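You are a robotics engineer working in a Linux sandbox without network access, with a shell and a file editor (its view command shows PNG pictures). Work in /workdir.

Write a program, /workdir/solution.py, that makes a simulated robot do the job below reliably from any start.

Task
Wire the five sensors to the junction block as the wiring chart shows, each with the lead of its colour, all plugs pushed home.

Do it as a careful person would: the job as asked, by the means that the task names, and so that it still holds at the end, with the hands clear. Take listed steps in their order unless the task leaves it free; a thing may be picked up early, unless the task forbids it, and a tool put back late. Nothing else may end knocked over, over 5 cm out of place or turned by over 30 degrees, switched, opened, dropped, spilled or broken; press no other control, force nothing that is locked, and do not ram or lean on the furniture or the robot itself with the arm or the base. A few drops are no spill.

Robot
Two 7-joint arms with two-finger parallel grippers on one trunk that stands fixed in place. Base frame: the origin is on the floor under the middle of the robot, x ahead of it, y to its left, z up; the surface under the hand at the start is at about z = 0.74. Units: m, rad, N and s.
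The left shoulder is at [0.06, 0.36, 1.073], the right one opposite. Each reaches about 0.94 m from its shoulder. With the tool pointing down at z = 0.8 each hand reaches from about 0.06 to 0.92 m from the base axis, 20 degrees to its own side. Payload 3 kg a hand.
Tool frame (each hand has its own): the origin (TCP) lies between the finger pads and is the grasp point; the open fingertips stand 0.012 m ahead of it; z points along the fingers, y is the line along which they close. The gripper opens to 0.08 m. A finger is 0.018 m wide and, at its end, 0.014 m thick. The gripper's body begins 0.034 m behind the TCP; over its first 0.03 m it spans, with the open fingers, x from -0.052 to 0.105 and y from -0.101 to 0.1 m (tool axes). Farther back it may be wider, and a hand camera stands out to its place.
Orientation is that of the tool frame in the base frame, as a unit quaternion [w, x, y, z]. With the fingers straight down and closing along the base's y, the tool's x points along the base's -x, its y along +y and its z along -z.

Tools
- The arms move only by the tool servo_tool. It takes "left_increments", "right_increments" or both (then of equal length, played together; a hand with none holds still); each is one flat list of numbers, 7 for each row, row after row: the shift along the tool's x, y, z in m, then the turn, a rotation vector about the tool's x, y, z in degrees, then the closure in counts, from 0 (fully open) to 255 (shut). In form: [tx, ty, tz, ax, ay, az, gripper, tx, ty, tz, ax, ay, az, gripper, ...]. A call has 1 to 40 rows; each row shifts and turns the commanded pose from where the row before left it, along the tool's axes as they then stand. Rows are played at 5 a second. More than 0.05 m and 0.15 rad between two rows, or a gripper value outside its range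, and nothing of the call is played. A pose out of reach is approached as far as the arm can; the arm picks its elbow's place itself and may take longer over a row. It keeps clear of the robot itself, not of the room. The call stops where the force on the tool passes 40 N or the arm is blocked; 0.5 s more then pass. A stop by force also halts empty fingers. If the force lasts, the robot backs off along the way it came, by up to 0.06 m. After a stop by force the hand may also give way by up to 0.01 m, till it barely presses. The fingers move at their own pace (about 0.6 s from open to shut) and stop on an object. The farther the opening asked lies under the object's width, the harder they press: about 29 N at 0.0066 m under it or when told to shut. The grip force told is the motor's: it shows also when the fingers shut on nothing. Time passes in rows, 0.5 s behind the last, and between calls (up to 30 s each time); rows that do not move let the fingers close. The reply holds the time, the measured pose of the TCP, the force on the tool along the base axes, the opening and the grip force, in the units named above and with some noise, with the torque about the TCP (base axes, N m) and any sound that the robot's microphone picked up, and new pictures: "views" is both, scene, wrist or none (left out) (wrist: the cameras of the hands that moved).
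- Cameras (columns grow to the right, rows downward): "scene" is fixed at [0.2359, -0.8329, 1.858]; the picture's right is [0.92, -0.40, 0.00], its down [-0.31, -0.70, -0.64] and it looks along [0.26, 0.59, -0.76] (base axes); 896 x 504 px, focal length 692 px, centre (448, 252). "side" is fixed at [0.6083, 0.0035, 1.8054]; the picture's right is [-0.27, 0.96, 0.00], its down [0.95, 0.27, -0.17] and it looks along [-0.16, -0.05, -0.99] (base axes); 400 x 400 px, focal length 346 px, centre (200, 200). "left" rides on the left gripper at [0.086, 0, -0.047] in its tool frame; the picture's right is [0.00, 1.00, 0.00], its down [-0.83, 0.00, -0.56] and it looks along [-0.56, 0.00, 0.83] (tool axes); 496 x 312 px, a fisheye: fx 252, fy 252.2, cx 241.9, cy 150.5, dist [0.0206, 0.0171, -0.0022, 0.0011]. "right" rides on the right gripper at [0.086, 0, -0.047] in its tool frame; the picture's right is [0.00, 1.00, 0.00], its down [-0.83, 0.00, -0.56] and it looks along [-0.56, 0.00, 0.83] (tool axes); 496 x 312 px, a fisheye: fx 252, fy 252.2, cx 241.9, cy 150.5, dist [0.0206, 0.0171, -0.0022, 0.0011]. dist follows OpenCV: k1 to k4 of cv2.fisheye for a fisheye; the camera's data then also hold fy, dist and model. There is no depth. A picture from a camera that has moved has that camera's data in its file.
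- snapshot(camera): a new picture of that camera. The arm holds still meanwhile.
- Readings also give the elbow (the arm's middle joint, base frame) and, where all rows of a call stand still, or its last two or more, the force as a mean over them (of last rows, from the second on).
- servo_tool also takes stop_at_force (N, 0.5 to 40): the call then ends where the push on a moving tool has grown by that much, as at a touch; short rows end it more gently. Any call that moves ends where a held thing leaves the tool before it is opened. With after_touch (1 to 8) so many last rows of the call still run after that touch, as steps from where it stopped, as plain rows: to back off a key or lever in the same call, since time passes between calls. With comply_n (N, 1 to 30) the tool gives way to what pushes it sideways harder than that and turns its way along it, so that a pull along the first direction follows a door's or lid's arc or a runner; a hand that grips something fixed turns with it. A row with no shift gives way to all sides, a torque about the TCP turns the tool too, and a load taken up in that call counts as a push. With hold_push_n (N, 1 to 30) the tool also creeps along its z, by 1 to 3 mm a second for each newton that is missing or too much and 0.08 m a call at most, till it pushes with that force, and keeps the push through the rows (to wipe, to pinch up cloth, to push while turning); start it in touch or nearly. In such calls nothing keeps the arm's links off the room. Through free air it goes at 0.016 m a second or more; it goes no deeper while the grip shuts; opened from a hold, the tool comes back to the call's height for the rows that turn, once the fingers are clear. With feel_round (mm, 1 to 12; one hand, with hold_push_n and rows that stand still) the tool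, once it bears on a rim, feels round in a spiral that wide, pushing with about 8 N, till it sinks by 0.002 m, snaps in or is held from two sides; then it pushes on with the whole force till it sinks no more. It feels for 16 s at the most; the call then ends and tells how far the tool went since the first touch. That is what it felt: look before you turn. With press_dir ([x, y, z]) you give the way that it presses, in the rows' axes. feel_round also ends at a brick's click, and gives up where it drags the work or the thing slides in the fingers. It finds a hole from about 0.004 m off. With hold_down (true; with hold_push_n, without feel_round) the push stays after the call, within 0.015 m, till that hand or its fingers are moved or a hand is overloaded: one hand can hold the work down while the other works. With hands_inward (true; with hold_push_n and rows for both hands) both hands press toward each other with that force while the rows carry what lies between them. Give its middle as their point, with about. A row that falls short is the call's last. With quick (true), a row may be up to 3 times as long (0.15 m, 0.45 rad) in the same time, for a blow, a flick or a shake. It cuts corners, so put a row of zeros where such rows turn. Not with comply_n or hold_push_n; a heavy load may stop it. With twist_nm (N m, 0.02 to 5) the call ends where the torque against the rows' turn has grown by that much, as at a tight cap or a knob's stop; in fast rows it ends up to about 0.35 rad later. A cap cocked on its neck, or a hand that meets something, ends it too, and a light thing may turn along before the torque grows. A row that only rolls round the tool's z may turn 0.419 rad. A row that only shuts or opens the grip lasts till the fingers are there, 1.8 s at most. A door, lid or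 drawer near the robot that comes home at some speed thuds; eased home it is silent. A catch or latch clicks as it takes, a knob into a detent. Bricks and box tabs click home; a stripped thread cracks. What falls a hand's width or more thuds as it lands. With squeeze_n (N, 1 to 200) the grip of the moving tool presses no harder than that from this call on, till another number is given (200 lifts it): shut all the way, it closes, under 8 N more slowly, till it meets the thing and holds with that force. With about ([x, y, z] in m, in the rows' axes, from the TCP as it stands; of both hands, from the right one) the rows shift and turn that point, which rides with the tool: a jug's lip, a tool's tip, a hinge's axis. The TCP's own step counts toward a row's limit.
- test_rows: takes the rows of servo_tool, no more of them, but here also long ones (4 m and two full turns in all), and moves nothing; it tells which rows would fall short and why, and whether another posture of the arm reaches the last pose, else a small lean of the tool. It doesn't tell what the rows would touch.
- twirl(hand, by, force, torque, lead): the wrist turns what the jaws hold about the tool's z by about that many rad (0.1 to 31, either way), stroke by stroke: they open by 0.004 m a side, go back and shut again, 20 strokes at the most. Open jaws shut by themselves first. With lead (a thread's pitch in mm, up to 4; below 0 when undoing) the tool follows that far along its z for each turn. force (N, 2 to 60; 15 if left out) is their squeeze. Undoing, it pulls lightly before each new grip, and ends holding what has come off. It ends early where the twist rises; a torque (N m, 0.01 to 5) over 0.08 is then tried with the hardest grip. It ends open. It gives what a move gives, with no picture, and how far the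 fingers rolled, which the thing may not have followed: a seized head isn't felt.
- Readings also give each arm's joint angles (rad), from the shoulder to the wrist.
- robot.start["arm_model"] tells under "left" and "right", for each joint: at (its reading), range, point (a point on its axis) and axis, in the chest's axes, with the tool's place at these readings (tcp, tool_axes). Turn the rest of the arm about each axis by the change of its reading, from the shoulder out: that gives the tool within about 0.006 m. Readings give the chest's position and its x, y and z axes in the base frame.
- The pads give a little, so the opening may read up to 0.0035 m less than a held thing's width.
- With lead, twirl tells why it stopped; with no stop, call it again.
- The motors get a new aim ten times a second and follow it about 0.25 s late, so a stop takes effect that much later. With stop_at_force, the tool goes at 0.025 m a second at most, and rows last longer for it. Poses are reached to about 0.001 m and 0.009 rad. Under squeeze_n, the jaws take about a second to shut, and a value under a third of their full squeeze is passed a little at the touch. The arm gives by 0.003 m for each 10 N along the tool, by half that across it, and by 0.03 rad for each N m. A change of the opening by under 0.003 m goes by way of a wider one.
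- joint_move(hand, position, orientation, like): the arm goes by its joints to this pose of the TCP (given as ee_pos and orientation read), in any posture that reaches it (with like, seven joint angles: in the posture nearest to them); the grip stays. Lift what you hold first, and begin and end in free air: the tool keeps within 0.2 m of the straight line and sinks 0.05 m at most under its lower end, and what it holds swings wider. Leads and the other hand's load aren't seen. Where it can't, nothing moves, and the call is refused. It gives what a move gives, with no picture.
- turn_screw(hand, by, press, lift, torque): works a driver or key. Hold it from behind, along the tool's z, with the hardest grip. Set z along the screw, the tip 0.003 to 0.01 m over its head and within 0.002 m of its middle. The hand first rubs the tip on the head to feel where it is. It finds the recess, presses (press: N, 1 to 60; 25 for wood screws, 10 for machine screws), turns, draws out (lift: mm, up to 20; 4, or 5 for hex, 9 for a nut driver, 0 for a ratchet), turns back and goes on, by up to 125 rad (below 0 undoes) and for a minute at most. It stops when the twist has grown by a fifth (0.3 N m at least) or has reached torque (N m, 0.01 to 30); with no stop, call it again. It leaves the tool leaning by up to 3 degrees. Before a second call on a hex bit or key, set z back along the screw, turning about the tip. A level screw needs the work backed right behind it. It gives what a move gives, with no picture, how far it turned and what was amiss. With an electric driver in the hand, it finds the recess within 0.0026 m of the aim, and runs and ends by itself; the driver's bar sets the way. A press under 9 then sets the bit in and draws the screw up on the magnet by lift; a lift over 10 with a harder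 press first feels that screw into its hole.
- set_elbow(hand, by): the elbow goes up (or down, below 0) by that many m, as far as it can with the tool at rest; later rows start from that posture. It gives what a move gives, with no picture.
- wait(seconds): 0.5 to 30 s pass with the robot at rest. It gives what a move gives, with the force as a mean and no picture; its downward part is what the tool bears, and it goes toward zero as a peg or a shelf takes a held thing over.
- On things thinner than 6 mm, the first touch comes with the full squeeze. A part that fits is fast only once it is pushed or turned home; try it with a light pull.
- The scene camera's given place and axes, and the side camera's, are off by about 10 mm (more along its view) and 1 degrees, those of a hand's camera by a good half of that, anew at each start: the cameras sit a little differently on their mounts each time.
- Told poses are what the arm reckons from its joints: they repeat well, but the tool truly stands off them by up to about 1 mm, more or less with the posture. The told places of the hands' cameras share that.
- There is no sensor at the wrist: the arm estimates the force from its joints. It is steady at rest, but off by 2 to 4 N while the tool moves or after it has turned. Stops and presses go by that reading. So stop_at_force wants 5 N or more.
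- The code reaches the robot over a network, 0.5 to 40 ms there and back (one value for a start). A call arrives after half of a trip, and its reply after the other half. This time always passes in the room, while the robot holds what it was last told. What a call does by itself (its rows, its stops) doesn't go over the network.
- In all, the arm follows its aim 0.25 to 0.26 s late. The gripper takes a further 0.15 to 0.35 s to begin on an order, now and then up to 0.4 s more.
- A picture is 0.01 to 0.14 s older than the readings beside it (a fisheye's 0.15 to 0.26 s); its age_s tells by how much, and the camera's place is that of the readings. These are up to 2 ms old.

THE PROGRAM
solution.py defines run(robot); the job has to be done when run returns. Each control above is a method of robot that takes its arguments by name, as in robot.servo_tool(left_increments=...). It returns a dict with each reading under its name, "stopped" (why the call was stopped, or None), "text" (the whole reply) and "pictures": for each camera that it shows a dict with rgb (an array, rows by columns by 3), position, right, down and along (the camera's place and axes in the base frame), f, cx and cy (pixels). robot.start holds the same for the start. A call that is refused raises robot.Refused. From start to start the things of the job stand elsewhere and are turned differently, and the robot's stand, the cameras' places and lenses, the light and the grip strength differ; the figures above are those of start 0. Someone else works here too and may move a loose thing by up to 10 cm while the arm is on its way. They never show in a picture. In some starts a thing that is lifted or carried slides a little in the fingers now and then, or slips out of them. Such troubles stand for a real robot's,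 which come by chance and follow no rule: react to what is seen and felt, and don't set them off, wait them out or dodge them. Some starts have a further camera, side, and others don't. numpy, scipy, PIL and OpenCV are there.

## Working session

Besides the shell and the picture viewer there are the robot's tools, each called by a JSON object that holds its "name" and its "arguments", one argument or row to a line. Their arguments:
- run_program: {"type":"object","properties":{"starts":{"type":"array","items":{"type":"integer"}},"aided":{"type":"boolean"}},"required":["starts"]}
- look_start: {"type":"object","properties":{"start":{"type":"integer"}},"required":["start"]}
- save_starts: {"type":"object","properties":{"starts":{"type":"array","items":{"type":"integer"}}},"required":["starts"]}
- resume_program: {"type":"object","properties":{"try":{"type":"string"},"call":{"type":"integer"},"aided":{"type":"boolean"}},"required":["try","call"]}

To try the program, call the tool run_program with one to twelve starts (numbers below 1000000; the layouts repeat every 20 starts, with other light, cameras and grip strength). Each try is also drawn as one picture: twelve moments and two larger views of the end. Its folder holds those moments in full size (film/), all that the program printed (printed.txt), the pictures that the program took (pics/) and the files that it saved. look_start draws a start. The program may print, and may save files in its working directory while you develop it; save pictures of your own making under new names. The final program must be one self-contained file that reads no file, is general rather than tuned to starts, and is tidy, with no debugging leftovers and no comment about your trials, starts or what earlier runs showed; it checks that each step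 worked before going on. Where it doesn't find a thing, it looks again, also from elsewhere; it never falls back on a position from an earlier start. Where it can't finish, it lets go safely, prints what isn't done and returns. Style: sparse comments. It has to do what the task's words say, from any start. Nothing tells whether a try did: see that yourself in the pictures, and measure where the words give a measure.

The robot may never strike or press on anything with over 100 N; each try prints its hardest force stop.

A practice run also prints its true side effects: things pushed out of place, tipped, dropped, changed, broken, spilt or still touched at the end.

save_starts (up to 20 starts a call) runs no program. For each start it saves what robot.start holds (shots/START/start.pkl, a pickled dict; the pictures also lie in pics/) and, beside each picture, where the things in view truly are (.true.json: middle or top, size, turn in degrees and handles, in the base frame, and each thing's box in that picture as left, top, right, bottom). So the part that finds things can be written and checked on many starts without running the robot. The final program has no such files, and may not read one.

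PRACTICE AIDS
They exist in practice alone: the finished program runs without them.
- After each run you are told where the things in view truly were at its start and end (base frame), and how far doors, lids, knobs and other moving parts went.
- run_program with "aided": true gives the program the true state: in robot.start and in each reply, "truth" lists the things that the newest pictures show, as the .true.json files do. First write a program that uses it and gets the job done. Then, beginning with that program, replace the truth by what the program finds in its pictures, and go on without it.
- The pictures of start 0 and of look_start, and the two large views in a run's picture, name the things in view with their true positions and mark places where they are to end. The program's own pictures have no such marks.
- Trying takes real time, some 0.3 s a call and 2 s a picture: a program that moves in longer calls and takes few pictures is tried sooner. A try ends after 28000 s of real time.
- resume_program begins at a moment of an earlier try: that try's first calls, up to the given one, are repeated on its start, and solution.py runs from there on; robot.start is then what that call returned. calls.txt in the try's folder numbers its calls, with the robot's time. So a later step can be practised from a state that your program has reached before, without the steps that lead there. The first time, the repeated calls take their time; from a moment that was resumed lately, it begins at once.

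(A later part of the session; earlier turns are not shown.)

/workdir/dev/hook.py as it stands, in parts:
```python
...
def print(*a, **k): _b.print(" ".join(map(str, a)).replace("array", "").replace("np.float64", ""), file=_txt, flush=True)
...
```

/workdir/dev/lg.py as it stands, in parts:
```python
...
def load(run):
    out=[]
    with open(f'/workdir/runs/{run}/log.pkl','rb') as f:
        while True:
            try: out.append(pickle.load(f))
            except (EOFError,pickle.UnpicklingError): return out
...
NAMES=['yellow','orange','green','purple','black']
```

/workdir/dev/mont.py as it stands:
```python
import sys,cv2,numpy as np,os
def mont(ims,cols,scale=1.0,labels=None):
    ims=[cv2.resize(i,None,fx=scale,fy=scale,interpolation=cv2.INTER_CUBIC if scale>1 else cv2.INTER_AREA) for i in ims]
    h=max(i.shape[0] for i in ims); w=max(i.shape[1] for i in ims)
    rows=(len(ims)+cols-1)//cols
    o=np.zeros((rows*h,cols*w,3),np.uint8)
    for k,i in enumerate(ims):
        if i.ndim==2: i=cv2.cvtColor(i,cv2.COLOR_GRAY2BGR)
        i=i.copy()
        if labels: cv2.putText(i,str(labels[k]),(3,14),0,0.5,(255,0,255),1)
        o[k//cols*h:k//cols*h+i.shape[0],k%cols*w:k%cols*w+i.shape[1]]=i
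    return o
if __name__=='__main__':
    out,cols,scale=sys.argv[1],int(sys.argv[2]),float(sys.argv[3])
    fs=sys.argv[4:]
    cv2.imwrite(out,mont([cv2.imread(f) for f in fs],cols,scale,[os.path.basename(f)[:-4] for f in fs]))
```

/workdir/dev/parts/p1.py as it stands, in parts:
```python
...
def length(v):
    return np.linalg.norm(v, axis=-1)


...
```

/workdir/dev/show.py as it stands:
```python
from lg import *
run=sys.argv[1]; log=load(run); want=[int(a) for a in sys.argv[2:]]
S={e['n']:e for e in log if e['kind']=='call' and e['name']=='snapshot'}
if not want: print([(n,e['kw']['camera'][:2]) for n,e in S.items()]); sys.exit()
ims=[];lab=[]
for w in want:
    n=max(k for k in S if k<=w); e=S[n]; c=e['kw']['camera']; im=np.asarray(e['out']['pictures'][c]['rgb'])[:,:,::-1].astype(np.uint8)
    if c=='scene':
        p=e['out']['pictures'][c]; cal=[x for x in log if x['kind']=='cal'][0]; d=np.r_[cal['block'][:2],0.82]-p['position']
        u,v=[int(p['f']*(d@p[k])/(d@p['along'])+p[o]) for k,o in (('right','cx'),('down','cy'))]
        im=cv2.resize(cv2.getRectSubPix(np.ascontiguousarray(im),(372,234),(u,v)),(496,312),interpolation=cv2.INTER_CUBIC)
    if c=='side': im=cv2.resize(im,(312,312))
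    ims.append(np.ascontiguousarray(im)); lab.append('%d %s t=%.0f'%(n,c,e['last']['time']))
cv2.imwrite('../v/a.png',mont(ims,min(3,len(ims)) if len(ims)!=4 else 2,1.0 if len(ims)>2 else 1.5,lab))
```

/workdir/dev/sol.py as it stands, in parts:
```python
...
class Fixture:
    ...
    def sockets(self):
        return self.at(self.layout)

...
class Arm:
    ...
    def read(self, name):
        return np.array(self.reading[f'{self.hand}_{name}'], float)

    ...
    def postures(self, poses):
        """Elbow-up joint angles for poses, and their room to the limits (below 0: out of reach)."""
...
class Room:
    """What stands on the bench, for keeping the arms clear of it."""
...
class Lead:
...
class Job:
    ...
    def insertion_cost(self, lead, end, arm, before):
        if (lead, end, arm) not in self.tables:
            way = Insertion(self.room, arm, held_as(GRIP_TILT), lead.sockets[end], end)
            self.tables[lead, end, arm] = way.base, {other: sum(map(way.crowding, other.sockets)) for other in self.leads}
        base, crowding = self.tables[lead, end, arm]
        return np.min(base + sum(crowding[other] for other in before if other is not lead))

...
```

View /workdir/runs/011_start0/film.png

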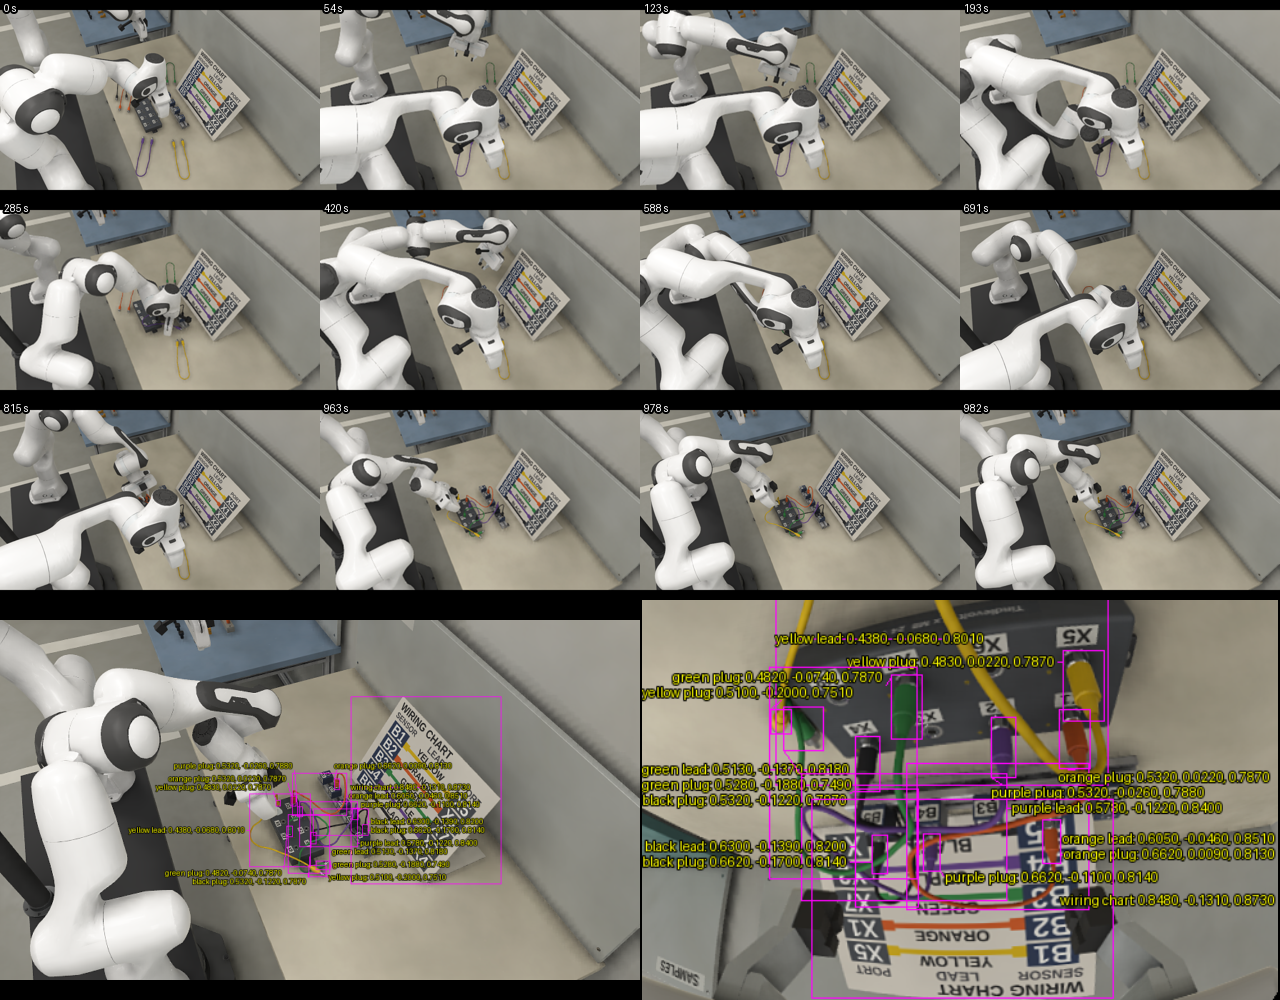

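```bash
cd /workdir/dev; cat > t.py <<'E'
from lg import *
for run in ('011_start0','011_start1'):
    log=load(run); print(run)
    class R: start=log[0]['start']
    arms={h:Arm(R,h,{}) for h in('left','right')}
    k=0
    for e in log:
        if e['kind']=='call' and e['name']=='servo_tool':
            h='left' if 'left_increments' in e['kw'] else 'right'; a=arms[h]; a.reading=e['out']; p=a.pose
            short=[x for x in e['extra'] if 'short' in x or 'block' in x]
            park=length(p[:3]-[0.42,0.45*a.side,1.08])<0.01
            if short: k+=1
            if (park and e['n']%2) or (short and k<7):
                print(e['n'],h[0],p[:3].round(2),p[3:].round(),a.read('joint angles').round(1),'own',a.postures(p)[0][0].round(1),' '.join(short)[:150])
E
python3 t.py | sed 's/  */ /g'
```

```text
011_start0
1 l [0.42 0.45 1.08] [180. -0. 0.] [-0.1 -0.6 -0.2 2.6 -0.1 1.1 -0.2] own [-0.2 -0.6 0. 2.6 -0. 1.1 -0.2] 
69 l [0.42 0.45 1.08] [180. 0. -0.] [ 2.1 0.7 -2.5 2.6 0.4 1.2 -0.6] own [-0.2 -0.6 -0. 2.6 -0. 1.1 -0.2] 
79 l [0.42 0.45 1.08] [180. 0. 0.] [ 2.1 0.7 -2.5 2.6 0.4 1.2 -0.6] own [-0.2 -0.6 0. 2.6 0. 1.1 -0.2] 
99 l [0.42 0.45 1.08] [180. -0. 0.] [ 0.8 -0.9 -0.8 2.6 -0.6 1.3 0.3] own [-0.2 -0.6 0. 2.6 0. 1.1 -0.3] 
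125 l [0.42 0.45 1.08] [180. -0. 0.] [ 2.2 0.7 -2.5 2.6 0.4 1.2 -0.6] own [-0.2 -0.6 0. 2.6 0. 1.1 -0.3] 
235 l [0.42 0.45 1.08] [180. 0. -0.] [ 0.1 -0.6 -0.4 2.6 -0.2 1.1 -0.1] own [-0.2 -0.6 -0. 2.6 -0. 1.1 -0.2] 
279 r [ 0.42 -0.45 1.08] [180. -0. -0.] [ 2.2 0.7 -2.5 2.6 0.4 1.2 -0.6] own [-0.2 -0.6 0. 2.6 0. 1.1 -0.2] 
315 r [ 0.42 -0.45 1.08] [180. -0. -0.] [ 0.7 -0.8 -0.8 2.6 -0.6 1.3 0.3] own [-0.2 -0.6 0. 2.6 0. 1.1 -0.2] 
325 r [ 0.42 -0.45 1.08] [180. -0. 0.] [ 0.7 -0.8 -0.8 2.6 -0.6 1.3 0.3] own [-0.2 -0.6 -0. 2.6 -0. 1.1 -0.2] 
329 r [ 0.42 -0.45 1.08] [180. -0. -0.] [ 0.6 -0.8 -0.8 2.6 -0.6 1.3 0.2] own [-0.2 -0.6 0. 2.6 0. 1.1 -0.2] 
385 r [ 0.42 -0.45 1.08] [180. -0. 0.] [ 0.6 -0.8 -0.7 2.6 -0.5 1.2 0.2] own [-0.2 -0.6 -0. 2.6 -0. 1.1 -0.2] 
409 r [ 0.42 -0.45 1.08] [180. -0. 0.] [ 0.6 -0.8 -0.7 2.6 -0.5 1.2 0.2] own [-0.2 -0.6 -0. 2.6 -0. 1.1 -0.2] 
419 l [0.42 0.45 1.08] [180. -0. -0.] [ 0.2 -0.6 -0.4 2.6 -0.2 1.1 -0.1] own [-0.2 -0.6 -0. 2.6 -0. 1.1 -0.3] 
457 l [0.42 0.45 1.08] [180. -0. 0.] [ 0.2 -0.6 -0.4 2.6 -0.2 1.1 -0. ] own [-0.2 -0.6 0. 2.6 0. 1.1 -0.3] 
011_start1
1 l [0.42 0.45 1.08] [180. -0. 0.] [-0.1 -0.6 -0.2 2.6 -0.1 1.1 -0.2] own [-0.2 -0.6 0. 2.6 0. 1.1 -0.2] 
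89 l [0.42 0.45 1.08] [180. 0. 0.] [ 0.7 -0.8 -0.8 2.6 -0.6 1.3 0.3] own [-0.2 -0.6 0. 2.6 0. 1.1 -0.3] 
135 r [ 0.42 -0.45 1.08] [180. 0. 0.] [ 2. 0.8 -2.4 2.5 0.5 1.3 -0.7] own [-0.2 -0.5 -0. 2.6 -0. 1.1 -0.2] 
145 r [ 0.42 -0.45 1.08] [180. 0. 0.] [ 2. 0.8 -2.3 2.5 0.6 1.3 -0.7] own [-0.2 -0.5 -0. 2.6 -0. 1.1 -0.2] 
205 r [ 0.42 -0.45 1.08] [180. 0. 0.] [ 2. 0.8 -2.3 2.5 0.6 1.3 -0.8] own [-0.2 -0.5 -0. 2.6 -0. 1.1 -0.2] 
271 r [ 0.77 -0.3 0.91] [129. 28. 5.] [ 0. 1.5 -2.3 0.1 2.6 2. 1. ] own [-0. 1. 0.1 0.8 0.3 1.6 0.9] stopped in row 9 (right hand): the arm was blocked; the commanded pose is now the measured one
```

```bash
cd /workdir; grep -n -i -h -e short runs/011_start*/calls.txt | cut -c1-400 | head -12; head -5 runs/011_start0/calls.txt | cut -c1-300; grep -l test_rows runs/*/solution.py; grep -h -i -e short -e "would" runs/00*/printed.txt runs/00*/out.txt runs/010*/out.txt | cut -c1-330 | head -20
```

```text
1 2.4 s servo_tool
2 4.7 s servo_tool
3 4.7 s snapshot
4 7.2 s servo_tool
5 7.2 s snapshot
runs/005_start0/solution.py
{'stopped': None, 'text': 'right hand would fall short: row 2, 3 (row 2: joint 2, 7 at its end (1 is at the shoulder); short by 0.002 m and 0.995 rad; another posture of the arm reaches the last pose)', 'right hand would fall short': 'row 2, 3 (row 2: joint 2, 7 at its end (1 is at the shoulder); short by 0.002 m and 0.995 rad; 
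a move of the left arm ended early: the arm fell short
a move of the left arm ended early: the arm fell short
```

```bash
cd /workdir/dev; cat > t.py <<'E'
from lg import *
for run in ('011_start0','011_start1'):
    log=load(run); print(run)
    class R: start=log[0]['start']
    arms={h:Arm(R,h,{}) for h in('left','right')}
    k=0; prev=None
    for e in log:
        if e['kind']=='call' and e['name']=='servo_tool':
            h='left' if 'left_increments' in e['kw'] else 'right'; a=arms[h]
            short=[(x,v) for x,v in e['out'].items() if 'short' in x]
            if short: k+=1
            if (short and k<(7 if run[-1]=='0' else 3)):
                for o in (prev,e['out']):
                    a.reading=o; p=a.pose
                    print(e['n'],h[0],p[:3].round(2),p[3:].round(),a.read('joint angles').round(1),'own',a.postures(p)[0][0].round(1))
                print('   ',e['kw'],short, e['out']['stopped'])
            prev=e['out']
E
python3 t.py | sed 's/  */ /g'
```

```text
011_start0
011_start1
```

```bash
cd /workdir/dev; cat > t.py <<'E'
from lg import *
for run,ns in (('011_start0',(94,205,280,330,465)),('011_start1',(265,))):
    log=load(run); print(run)
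    class R: start=log[0]['start']
    arms={h:Arm(R,h,{}) for h in('left','right')}
    k=0; prev=None
    for e in log:
        if e['kind']=='call' and e['name']=='servo_tool':
            h='left' if 'left_increments' in e['kw'] else 'right'; a=arms[h]
            short=[(x,v) for x,v in e['out'].items() if 'short' in str(v) and x!='truth']
            if short and k<6:
                k+=1
                for o in (prev,e['out']):
                    a.reading=o; p=a.pose
                    print(e['n'],h[0],p[:3].round(2),p[3:].round(),a.read('joint angles').round(1),'own',a.postures(p)[0][0].round(1))
                print('   ',e['kw'],short, e['out']['stopped'])
            prev=e['out']
E
python3 t.py | sed 's/  */ /g' | cut -c1-330
```

```text
011_start0
95 l [0.42 0.45 1.08] [180. 0. 0.] [ 2.1 0.7 -2.5 2.6 0.4 1.2 -0.6] own [-0.2 -0.6 0. 2.6 0. 1.1 -0.2]
95 l [ 0.42 -0.18 0.89] [61. 43. 0.] [ 1.7 1. -0.9 1.4 0.1 1.4 -1.1] own [ 1.2 0.8 -0.1 1.4 -0.5 1.5 -0.8]
 {'left_increments': 24} [('left hand out of reach, approached as far as the arm can', 'row 20 (row 20: the arm would meet the other arm; short by 0.025 m and 0.07 rad)')] None
205 l [0.7 0.13 0.9 ] [240. 42. -1.] [ 0.7 1. -0.9 1.4 1.3 1.7 0.7] own [0.1 0.8 0.1 1.5 0.6 1.3 0.9]
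205 l [0.68 0.13 0.92] [185. 42. -0.] [ 0.5 1.3 -0.7 0.5 0.9 2.2 0.3] own [0.3 1.2 0. 0.6 0.2 2.1 0.4]
 {'left_increments': 37} [('left hand out of reach, approached as far as the arm can', 'row 9 (row 9: the arm is stretched; short by 0.002 m and 0.07 rad)')] None
208 l [0.68 0.13 0.92] [185. 42. -0.] [ 0.5 1.3 -0.7 0.5 0.9 2.2 0.3] own [0.3 1.2 0. 0.6 0.2 2.1 0.4]
208 l [0.68 0.13 0.92] [185. 42. -0.] [ 0.4 1.3 -0.7 0.4 0.9 2.2 0.3] own [0.3 1.2 0. 0.6 0.2 2.1 0.4]
 {'left_increments': 8} [('left hand out of reach, approached as far as the arm can', 'row 2 (row 2: the arm is stretched; short by 0.008 m and 0.0 rad)')] None
280 l [ 0.43 -0.13 0.89] [180. -10. 30.] [ 1. 0.4 0.1 2.2 1.1 0.1 -0.1] own [ 0.5 0.4 0.5 2.3 0.7 -0. 0.3]
280 l [ 0.46 -0.23 0.89] [44. 13. 15.] [ 1. 0.9 0. 1. -0.2 1.5 -1.3] own [ 1. 0.9 -0. 1. -0.1 1.5 -1.3]
 {'left_increments': 40} [('left hand out of reach, approached as far as the arm can', 'row 20 (row 20: the arm would meet the other arm; short by 0.003 m and 0.07 rad)')] None
283 l [ 0.46 -0.23 0.89] [44. 13. 15.] [ 1. 0.9 0. 1. -0.2 1.5 -1.3] own [ 1. 0.9 -0. 1. -0.1 1.5 -1.3]
283 l [ 0.46 -0.24 0.98] [44. 13. 15.] [ 1. 1. 0.1 0.8 -0.2 1.7 -1.3] own [ 1. 1. -0. 0.8 -0.1 1.7 -1.4]
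 {'left_increments': 8} [('left hand out of reach, approached as far as the arm can', 'row 8 (row 8: the arm would meet the other arm; short by 0.004 m and 0.0 rad)')] None
330 l [ 0.43 -0.13 0.89] [180. -10. 30.] [ 0.6 0.4 0.4 2.2 0.8 -0. 0.2] own [ 0.5 0.4 0.5 2.3 0.6 -0. 0.3]
330 l [ 0.46 -0.24 0.89] [37. 11. 14.] [ 0.8 1. 0.4 1.1 -0.4 1.5 -1.3] own [ 1. 0.9 -0. 1.1 -0.1 1.4 -1.5]
 {'left_increments': 40} [('left hand out of reach, approached as far as the arm can', 'row 21 (row 21: the arm would meet the other arm; short by 0.005 m and 0.122 rad)')] None
011_start1
265 r [ 0.78 -0.37 0.84] [100. 57. 0.] [ 0.1 1.3 -0.7 0.9 1.5 1.9 0.8] own [-0.3 1.2 0.2 0.9 0.7 1.5 1. ]
265 r [ 0.78 -0.37 0.92] [112. 56. 0.] [-0.1 1.4 -0.7 0.4 1.5 2.1 1. ] own [-0.3 1.3 0.1 0.6 0.7 1.9 1. ]
 {'right_increments': 39} [('right hand out of reach, approached as far as the arm can', 'row 5 (row 5: the arm is stretched; short by 0.003 m and 0.105 rad)')] None
268 r [ 0.78 -0.37 0.92] [112. 56. 0.] [-0.1 1.4 -0.7 0.4 1.5 2.1 1. ] own [-0.3 1.3 0.1 0.6 0.7 1.9 1. ]
268 r [ 0.78 -0.37 0.94] [111. 55. -0.] [-0.1 1.3 -0.6 0.4 1.3 2. 1. ] own [-0.3 1.2 0.1 0.6 0.7 1.9 1. ]
 {'right_increments': 8} [('right hand out of reach, approached as far as the arm can', 'row 4 (row 4: the arm is stretched; short by 0.014 m and 0.0 rad)')] None
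273 r [ 0.77 -0.3 0.91] [129. 28. 5.] [ 0. 1.5 -2.3 0.1 2.6 2. 1. ] own [-0. 1. 0.1 0.8 0.3 1.6 0.9]
273 r [ 0.78 -0.29 0.91] [129. 28. 5.] [ 0. 1.5 -2.2 0.1 2.5 2. 1. ] own [-0. 1.1 0.1 0.8 0.3 1.6 0.9]
 {'right_increments': 9} [('right hand out of reach, approached as far as the arm can', 'row 2 (row 2: joint 4 at its end (1 is at the shoulder); short by 0.014 m and 0.07 rad)')] None
275 r [ 0.78 -0.29 0.91] [129. 28. 5.] [ 0. 1.5 -2.2 0.1 2.5 2. 1. ] own [-0. 1.1 0.1 0.8 0.3 1.6 0.9]
275 r [ 0.77 -0.28 0.91] [131. 25. 7.] [ 0.1 1.5 -2. 0.1 2.2 2. 0.9] own [0. 1. 0. 0.8 0.2 1.6 0.9]
 {'right_increments': 9} [('right hand out of reach, approached as far as the arm can', 'row 2 (row 2: joint 4 at its end (1 is at the shoulder); short by 0.007 m and 0.035 rad)')] None
277 r [ 0.77 -0.28 0.91] [131. 25. 7.] [ 0.1 1.5 -2. 0.1 2.2 2. 0.9] own [0. 1. 0. 0.8 0.2 1.6 0.9]
277 r [ 0.77 -0.27 0.92] [132. 22. 8.] [ 0.1 1.5 -1.8 0.1 2. 2. 0.9] own [0. 1. 0. 0.8 0.2 1.6 0.9]
 {'right_increments': 8} [('right hand out of reach, approached as far as the arm can', 'row 2 (row 2: joint 4 at its end (1 is at the shoulder); short by 0.008 m and 0.035 rad)')] None
279 r [ 0.77 -0.27 0.92] [132. 22. 8.] [ 0.1 1.5 -1.8 0.1 2. 2. 0.9] own [0. 1. 0. 0.8 0.2 1.6 0.9]
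279 r [ 0.77 -0.26 0.92] [133. 18. 10.] [ 0.2 1.5 -1.7 0.1 1.8 2. 0.9] own [0.1 1. 0. 0.8 0.1 1.6 0.9]
 {'right_increments': 7} [('right hand out of reach, approached as far as the arm can', 'row 2 (row 2: joint 4 at its end (1 is at the shoulder); short by 0.009 m and 0.052 rad)')] None
```

```bash
cd /workdir/dev; cat >> lg.py <<'E'
def job_of(log):
    class R: start=log[0]['start']
    sol.debug=lambda *a: None
    j=Job(R); c=[x for x in log if x['kind']=='cal'][0]
    for a in j.arms.values(): a.mount[:]=c['mounts'][a.hand]
    j.block.place,j.rail.place,j.chart.place,j.inks=c['block'],c['rail'],c['chart'],c['inks']; j.block.floor=j.rail.floor=c['floor']
    j.room=Room(j.block,j.rail,j.chart); j.mounts=c['mounts']
    j.leads=[Lead(i,NAMES[i],j.block.sockets()[p],j.rail.sockets()[i]) for i,p in enumerate((4,0,6,1,3))]
    return j
E
cat > t.py <<'E'
from lg import *
import json
for run in ('011_start0','011_start1'):
    j=job_of(load(run))
    res=[]
    for o in itertools.permutations(j.leads):
        c=[min(j.insertion_cost(l,e,a,o[:i]) for a in j.arms.values()) for i,l in enumerate(o) for e in (0,1)]
        res.append((sum(c),''.join(l.name[0] for l in o)))
    res.sort(); print(' '.join('%s:%.0f'%(b,a) for a,b in res))
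for s in range(20):
    T={}
    for f in glob.glob(f'../shots/{s}/pics/*.true.json'):
        d=json.load(open(f)); d=d if isinstance(d,list) else d.get('things',d)
        for x in d:
            if x['name'].endswith('lead'): T[x['name'][:2]]=round((x['centre'][2]-0.74)*1000)
    print(s,T)
E
python3 t.py
```

```text
bpgoy:1 pbgoy:1 bpogy:2 pbogy:2 pobgy:2 bpoyg:2 pgboy:2 pgoby:2 pgoyb:2 opbgy:2 pboyg:2 pobyg:2 poybg:2 opbyg:2 opybg:2 bopgy:2 obpgy:2 bopyg:2 obpyg:2 pogby:3 pogyb:3 opgby:3 opgyb:3 poygb:3 opygb:3 gpboy:3 gpoby:3 gpoyb:3 bgpoy:4 bpgyo:4 pbgyo:4 oypbg:5 bpygo:5 ogpby:5 ogpyb:5 pbygo:5 pybgo:5 bpyog:5 pbyog:5 pybog:5 pyobg:5 gopby:5 gopyb:5 gbpoy:5 pgyob:5 pgbyo:5 pgybo:5 oypgb:6 pygbo:6 pygob:6 pyogb:6 gpbyo:7 gpybo:7 gpyob:7 yopbg:7 ogypb:7 oygpb:7 ypbgo:7 bgpyo:8 ypbog:8 ypobg:8 goypb:8 yopgb:8 bypgo:8 ybpgo:8 bypog:8 ybpog:8 ypgbo:9 ypgob:9 gbpyo:9 ypogb:9 yogpb:10 gypbo:11 gypob:11 bgopy:11 ygpbo:11 ygpob:11 bogpy:11 obgpy:11 gyopb:11 ygopb:11 bgypo:12 ogbpy:12 gbopy:12 gobpy:12 bygpo:12 ybgpo:12 gbypo:13 gybpo:13 ygbpo:13 boypg:15 obypg:15 oybpg:15 byopg:17 ybopg:17 yobpg:17 bgoyp:18 bogyp:18 obgyp:18 boygp:18 obygp:18 oybgp:18 ogbyp:19 ogybp:19 oygbp:19 gboyp:19 gobyp:19 goybp:19 byogp:21 ybogp:21 yobgp:21 yogbp:21 bgyop:22 bygop:22 ybgop:22 gbyop:23 gybop:23 gyobp:23 ygbop:23 ygobp:23
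bpgoy:1 pbgoy:1 pgboy:1 pgoby:1 pgoyb:1 bpogy:2 bpoyg:2 pbogy:2 pobgy:2 opbgy:2 pboyg:2 pobyg:2 poybg:2 opbyg:2 opybg:2 bopgy:2 obpgy:2 bopyg:2 obpyg:2 pogby:3 pogyb:3 opgby:3 opgyb:3 poygb:3 opygb:3 gpboy:3 gpoby:3 gpoyb:3 bgpoy:4 bpgyo:4 pbgyo:4 ogpby:4 ogpyb:4 oypbg:4 bpygo:5 bpyog:5 gbpoy:5 pbygo:5 pybgo:5 pbyog:5 pybog:5 pyobg:5 gopby:5 gopyb:5 pgbyo:5 pgybo:5 pgyob:5 oypgb:5 pygbo:6 pygob:6 pyogb:6 gpbyo:6 gpybo:6 gpyob:6 yopbg:7 ogypb:7 oygpb:7 bgpyo:7 ypbgo:7 ypbog:7 ypobg:7 goypb:7 yopgb:8 bypgo:8 ybpgo:8 bypog:8 ybpog:8 gbpyo:8 ypgbo:8 ypgob:8 ypogb:8 yogpb:9 gypob:10 gypbo:10 ygpob:10 ygpbo:10 gyopb:11 bgypo:11 ygopb:11 bgopy:11 bogpy:11 obgpy:11 ogbpy:11 bygpo:12 ybgpo:12 gbypo:12 gybpo:12 gbopy:12 gobpy:12 ygbpo:12 boypg:15 obypg:15 oybpg:15 byopg:17 ybopg:17 yobpg:17 bgoyp:18 bogyp:18 obgyp:18 boygp:18 obygp:18 oybgp:18 ogbyp:19 ogybp:19 oygbp:19 gboyp:19 gobyp:19 goybp:19 byogp:21 ybogp:21 yobgp:21 yogbp:21 bgyop:22 bygop:22 ybgop:22 gbyop:23 gybop:23 gyobp:23 ygbop:23 ygobp:23
0 {'ye': 3, 'or': 3, 'gr': 3, 'pu': 3, 'bl': 5}
1 {'ye': 4, 'or': 3, 'gr': 3, 'pu': 6, 'bl': 4}
2 {'ye': 3, 'or': 5, 'gr': 3, 'pu': 3, 'bl': 5}
3 {'ye': 3, 'or': 3, 'gr': 4, 'pu': 3, 'bl': 4}
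4 {'ye': 3, 'or': 2, 'gr': 3, 'pu': 7, 'bl': 3}
5 {'ye': 3, 'or': 3, 'gr': 3, 'pu': 3, 'bl': 6}
6 {'ye': 5, 'or': 3, 'gr': 3, 'pu': 3, 'bl': 3}
7 {'ye': 3, 'or': 3, 'gr': 5, 'pu': 3, 'bl': 3}
8 {'ye': 5, 'or': 3, 'gr': 5, 'pu': 4, 'bl': 3}
9 {'ye': 3, 'or': 3, 'gr': 3, 'pu': 3, 'bl': 3}
10 {'ye': 3, 'or': 3, 'gr': 3, 'pu': 3, 'bl': 3}
11 {'ye': 3, 'or': 3, 'gr': 3, 'pu': 3, 'bl': 14}
12 {'ye': 3, 'or': 4, 'gr': 3, 'pu': 3, 'bl': 4}
13 {'ye': 3, 'or': 3, 'gr': 3, 'pu': 3, 'bl': 3}
14 {'ye': 3, 'or': 3, 'gr': 3, 'pu': 3, 'bl': 5}
15 {'ye': 3, 'or': 3, 'gr': 3, 'pu': 5, 'bl': 5}
16 {'ye': 3, 'or': 6, 'gr': 3, 'pu': 3, 'bl': 5}
17 {'ye': 3, 'or': 3, 'gr': 3, 'pu': 3, 'bl': 3}
18 {'ye': 3, 'or': 4, 'gr': 3, 'pu': 3, 'bl': 3}
19 {'ye': 3, 'or': 3, 'gr': 3, 'pu': 3, 'bl': 3}
```

```bash
cd /workdir/dev; python3 show.py 011_start1 | cut -c1-600; python3 show.py 011_start1 102 104 113 117 42 44
```

```text
[(3, 'ri'), (5, 'ri'), (7, 'ri'), (9, 'ri'), (11, 'ri'), (13, 'ri'), (15, 'ri'), (17, 'ri'), (19, 'ri'), (21, 'ri'), (24, 'le'), (26, 'le'), (28, 'le'), (30, 'le'), (32, 'le'), (34, 'le'), (36, 'le'), (38, 'le'), (40, 'le'), (42, 'le'), (44, 'le'), (46, 'le'), (53, 'ri'), (57, 'sc'), (65, 'le'), (67, 'le'), (69, 'le'), (72, 'ri'), (79, 'le'), (83, 'sc'), (88, 'le'), (92, 'sc'), (100, 'ri'), (102, 'ri'), (104, 'ri'), (106, 'ri'), (113, 'le'), (117, 'sc'), (124, 'ri'), (126, 'ri'), (128, 'ri'), (130, 'ri'), (132, 'ri'), (134, 'ri'), (137, 'le'), (144, 'ri'), (148, 'sc'), (153, 'ri'), (157, 'sc')
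```

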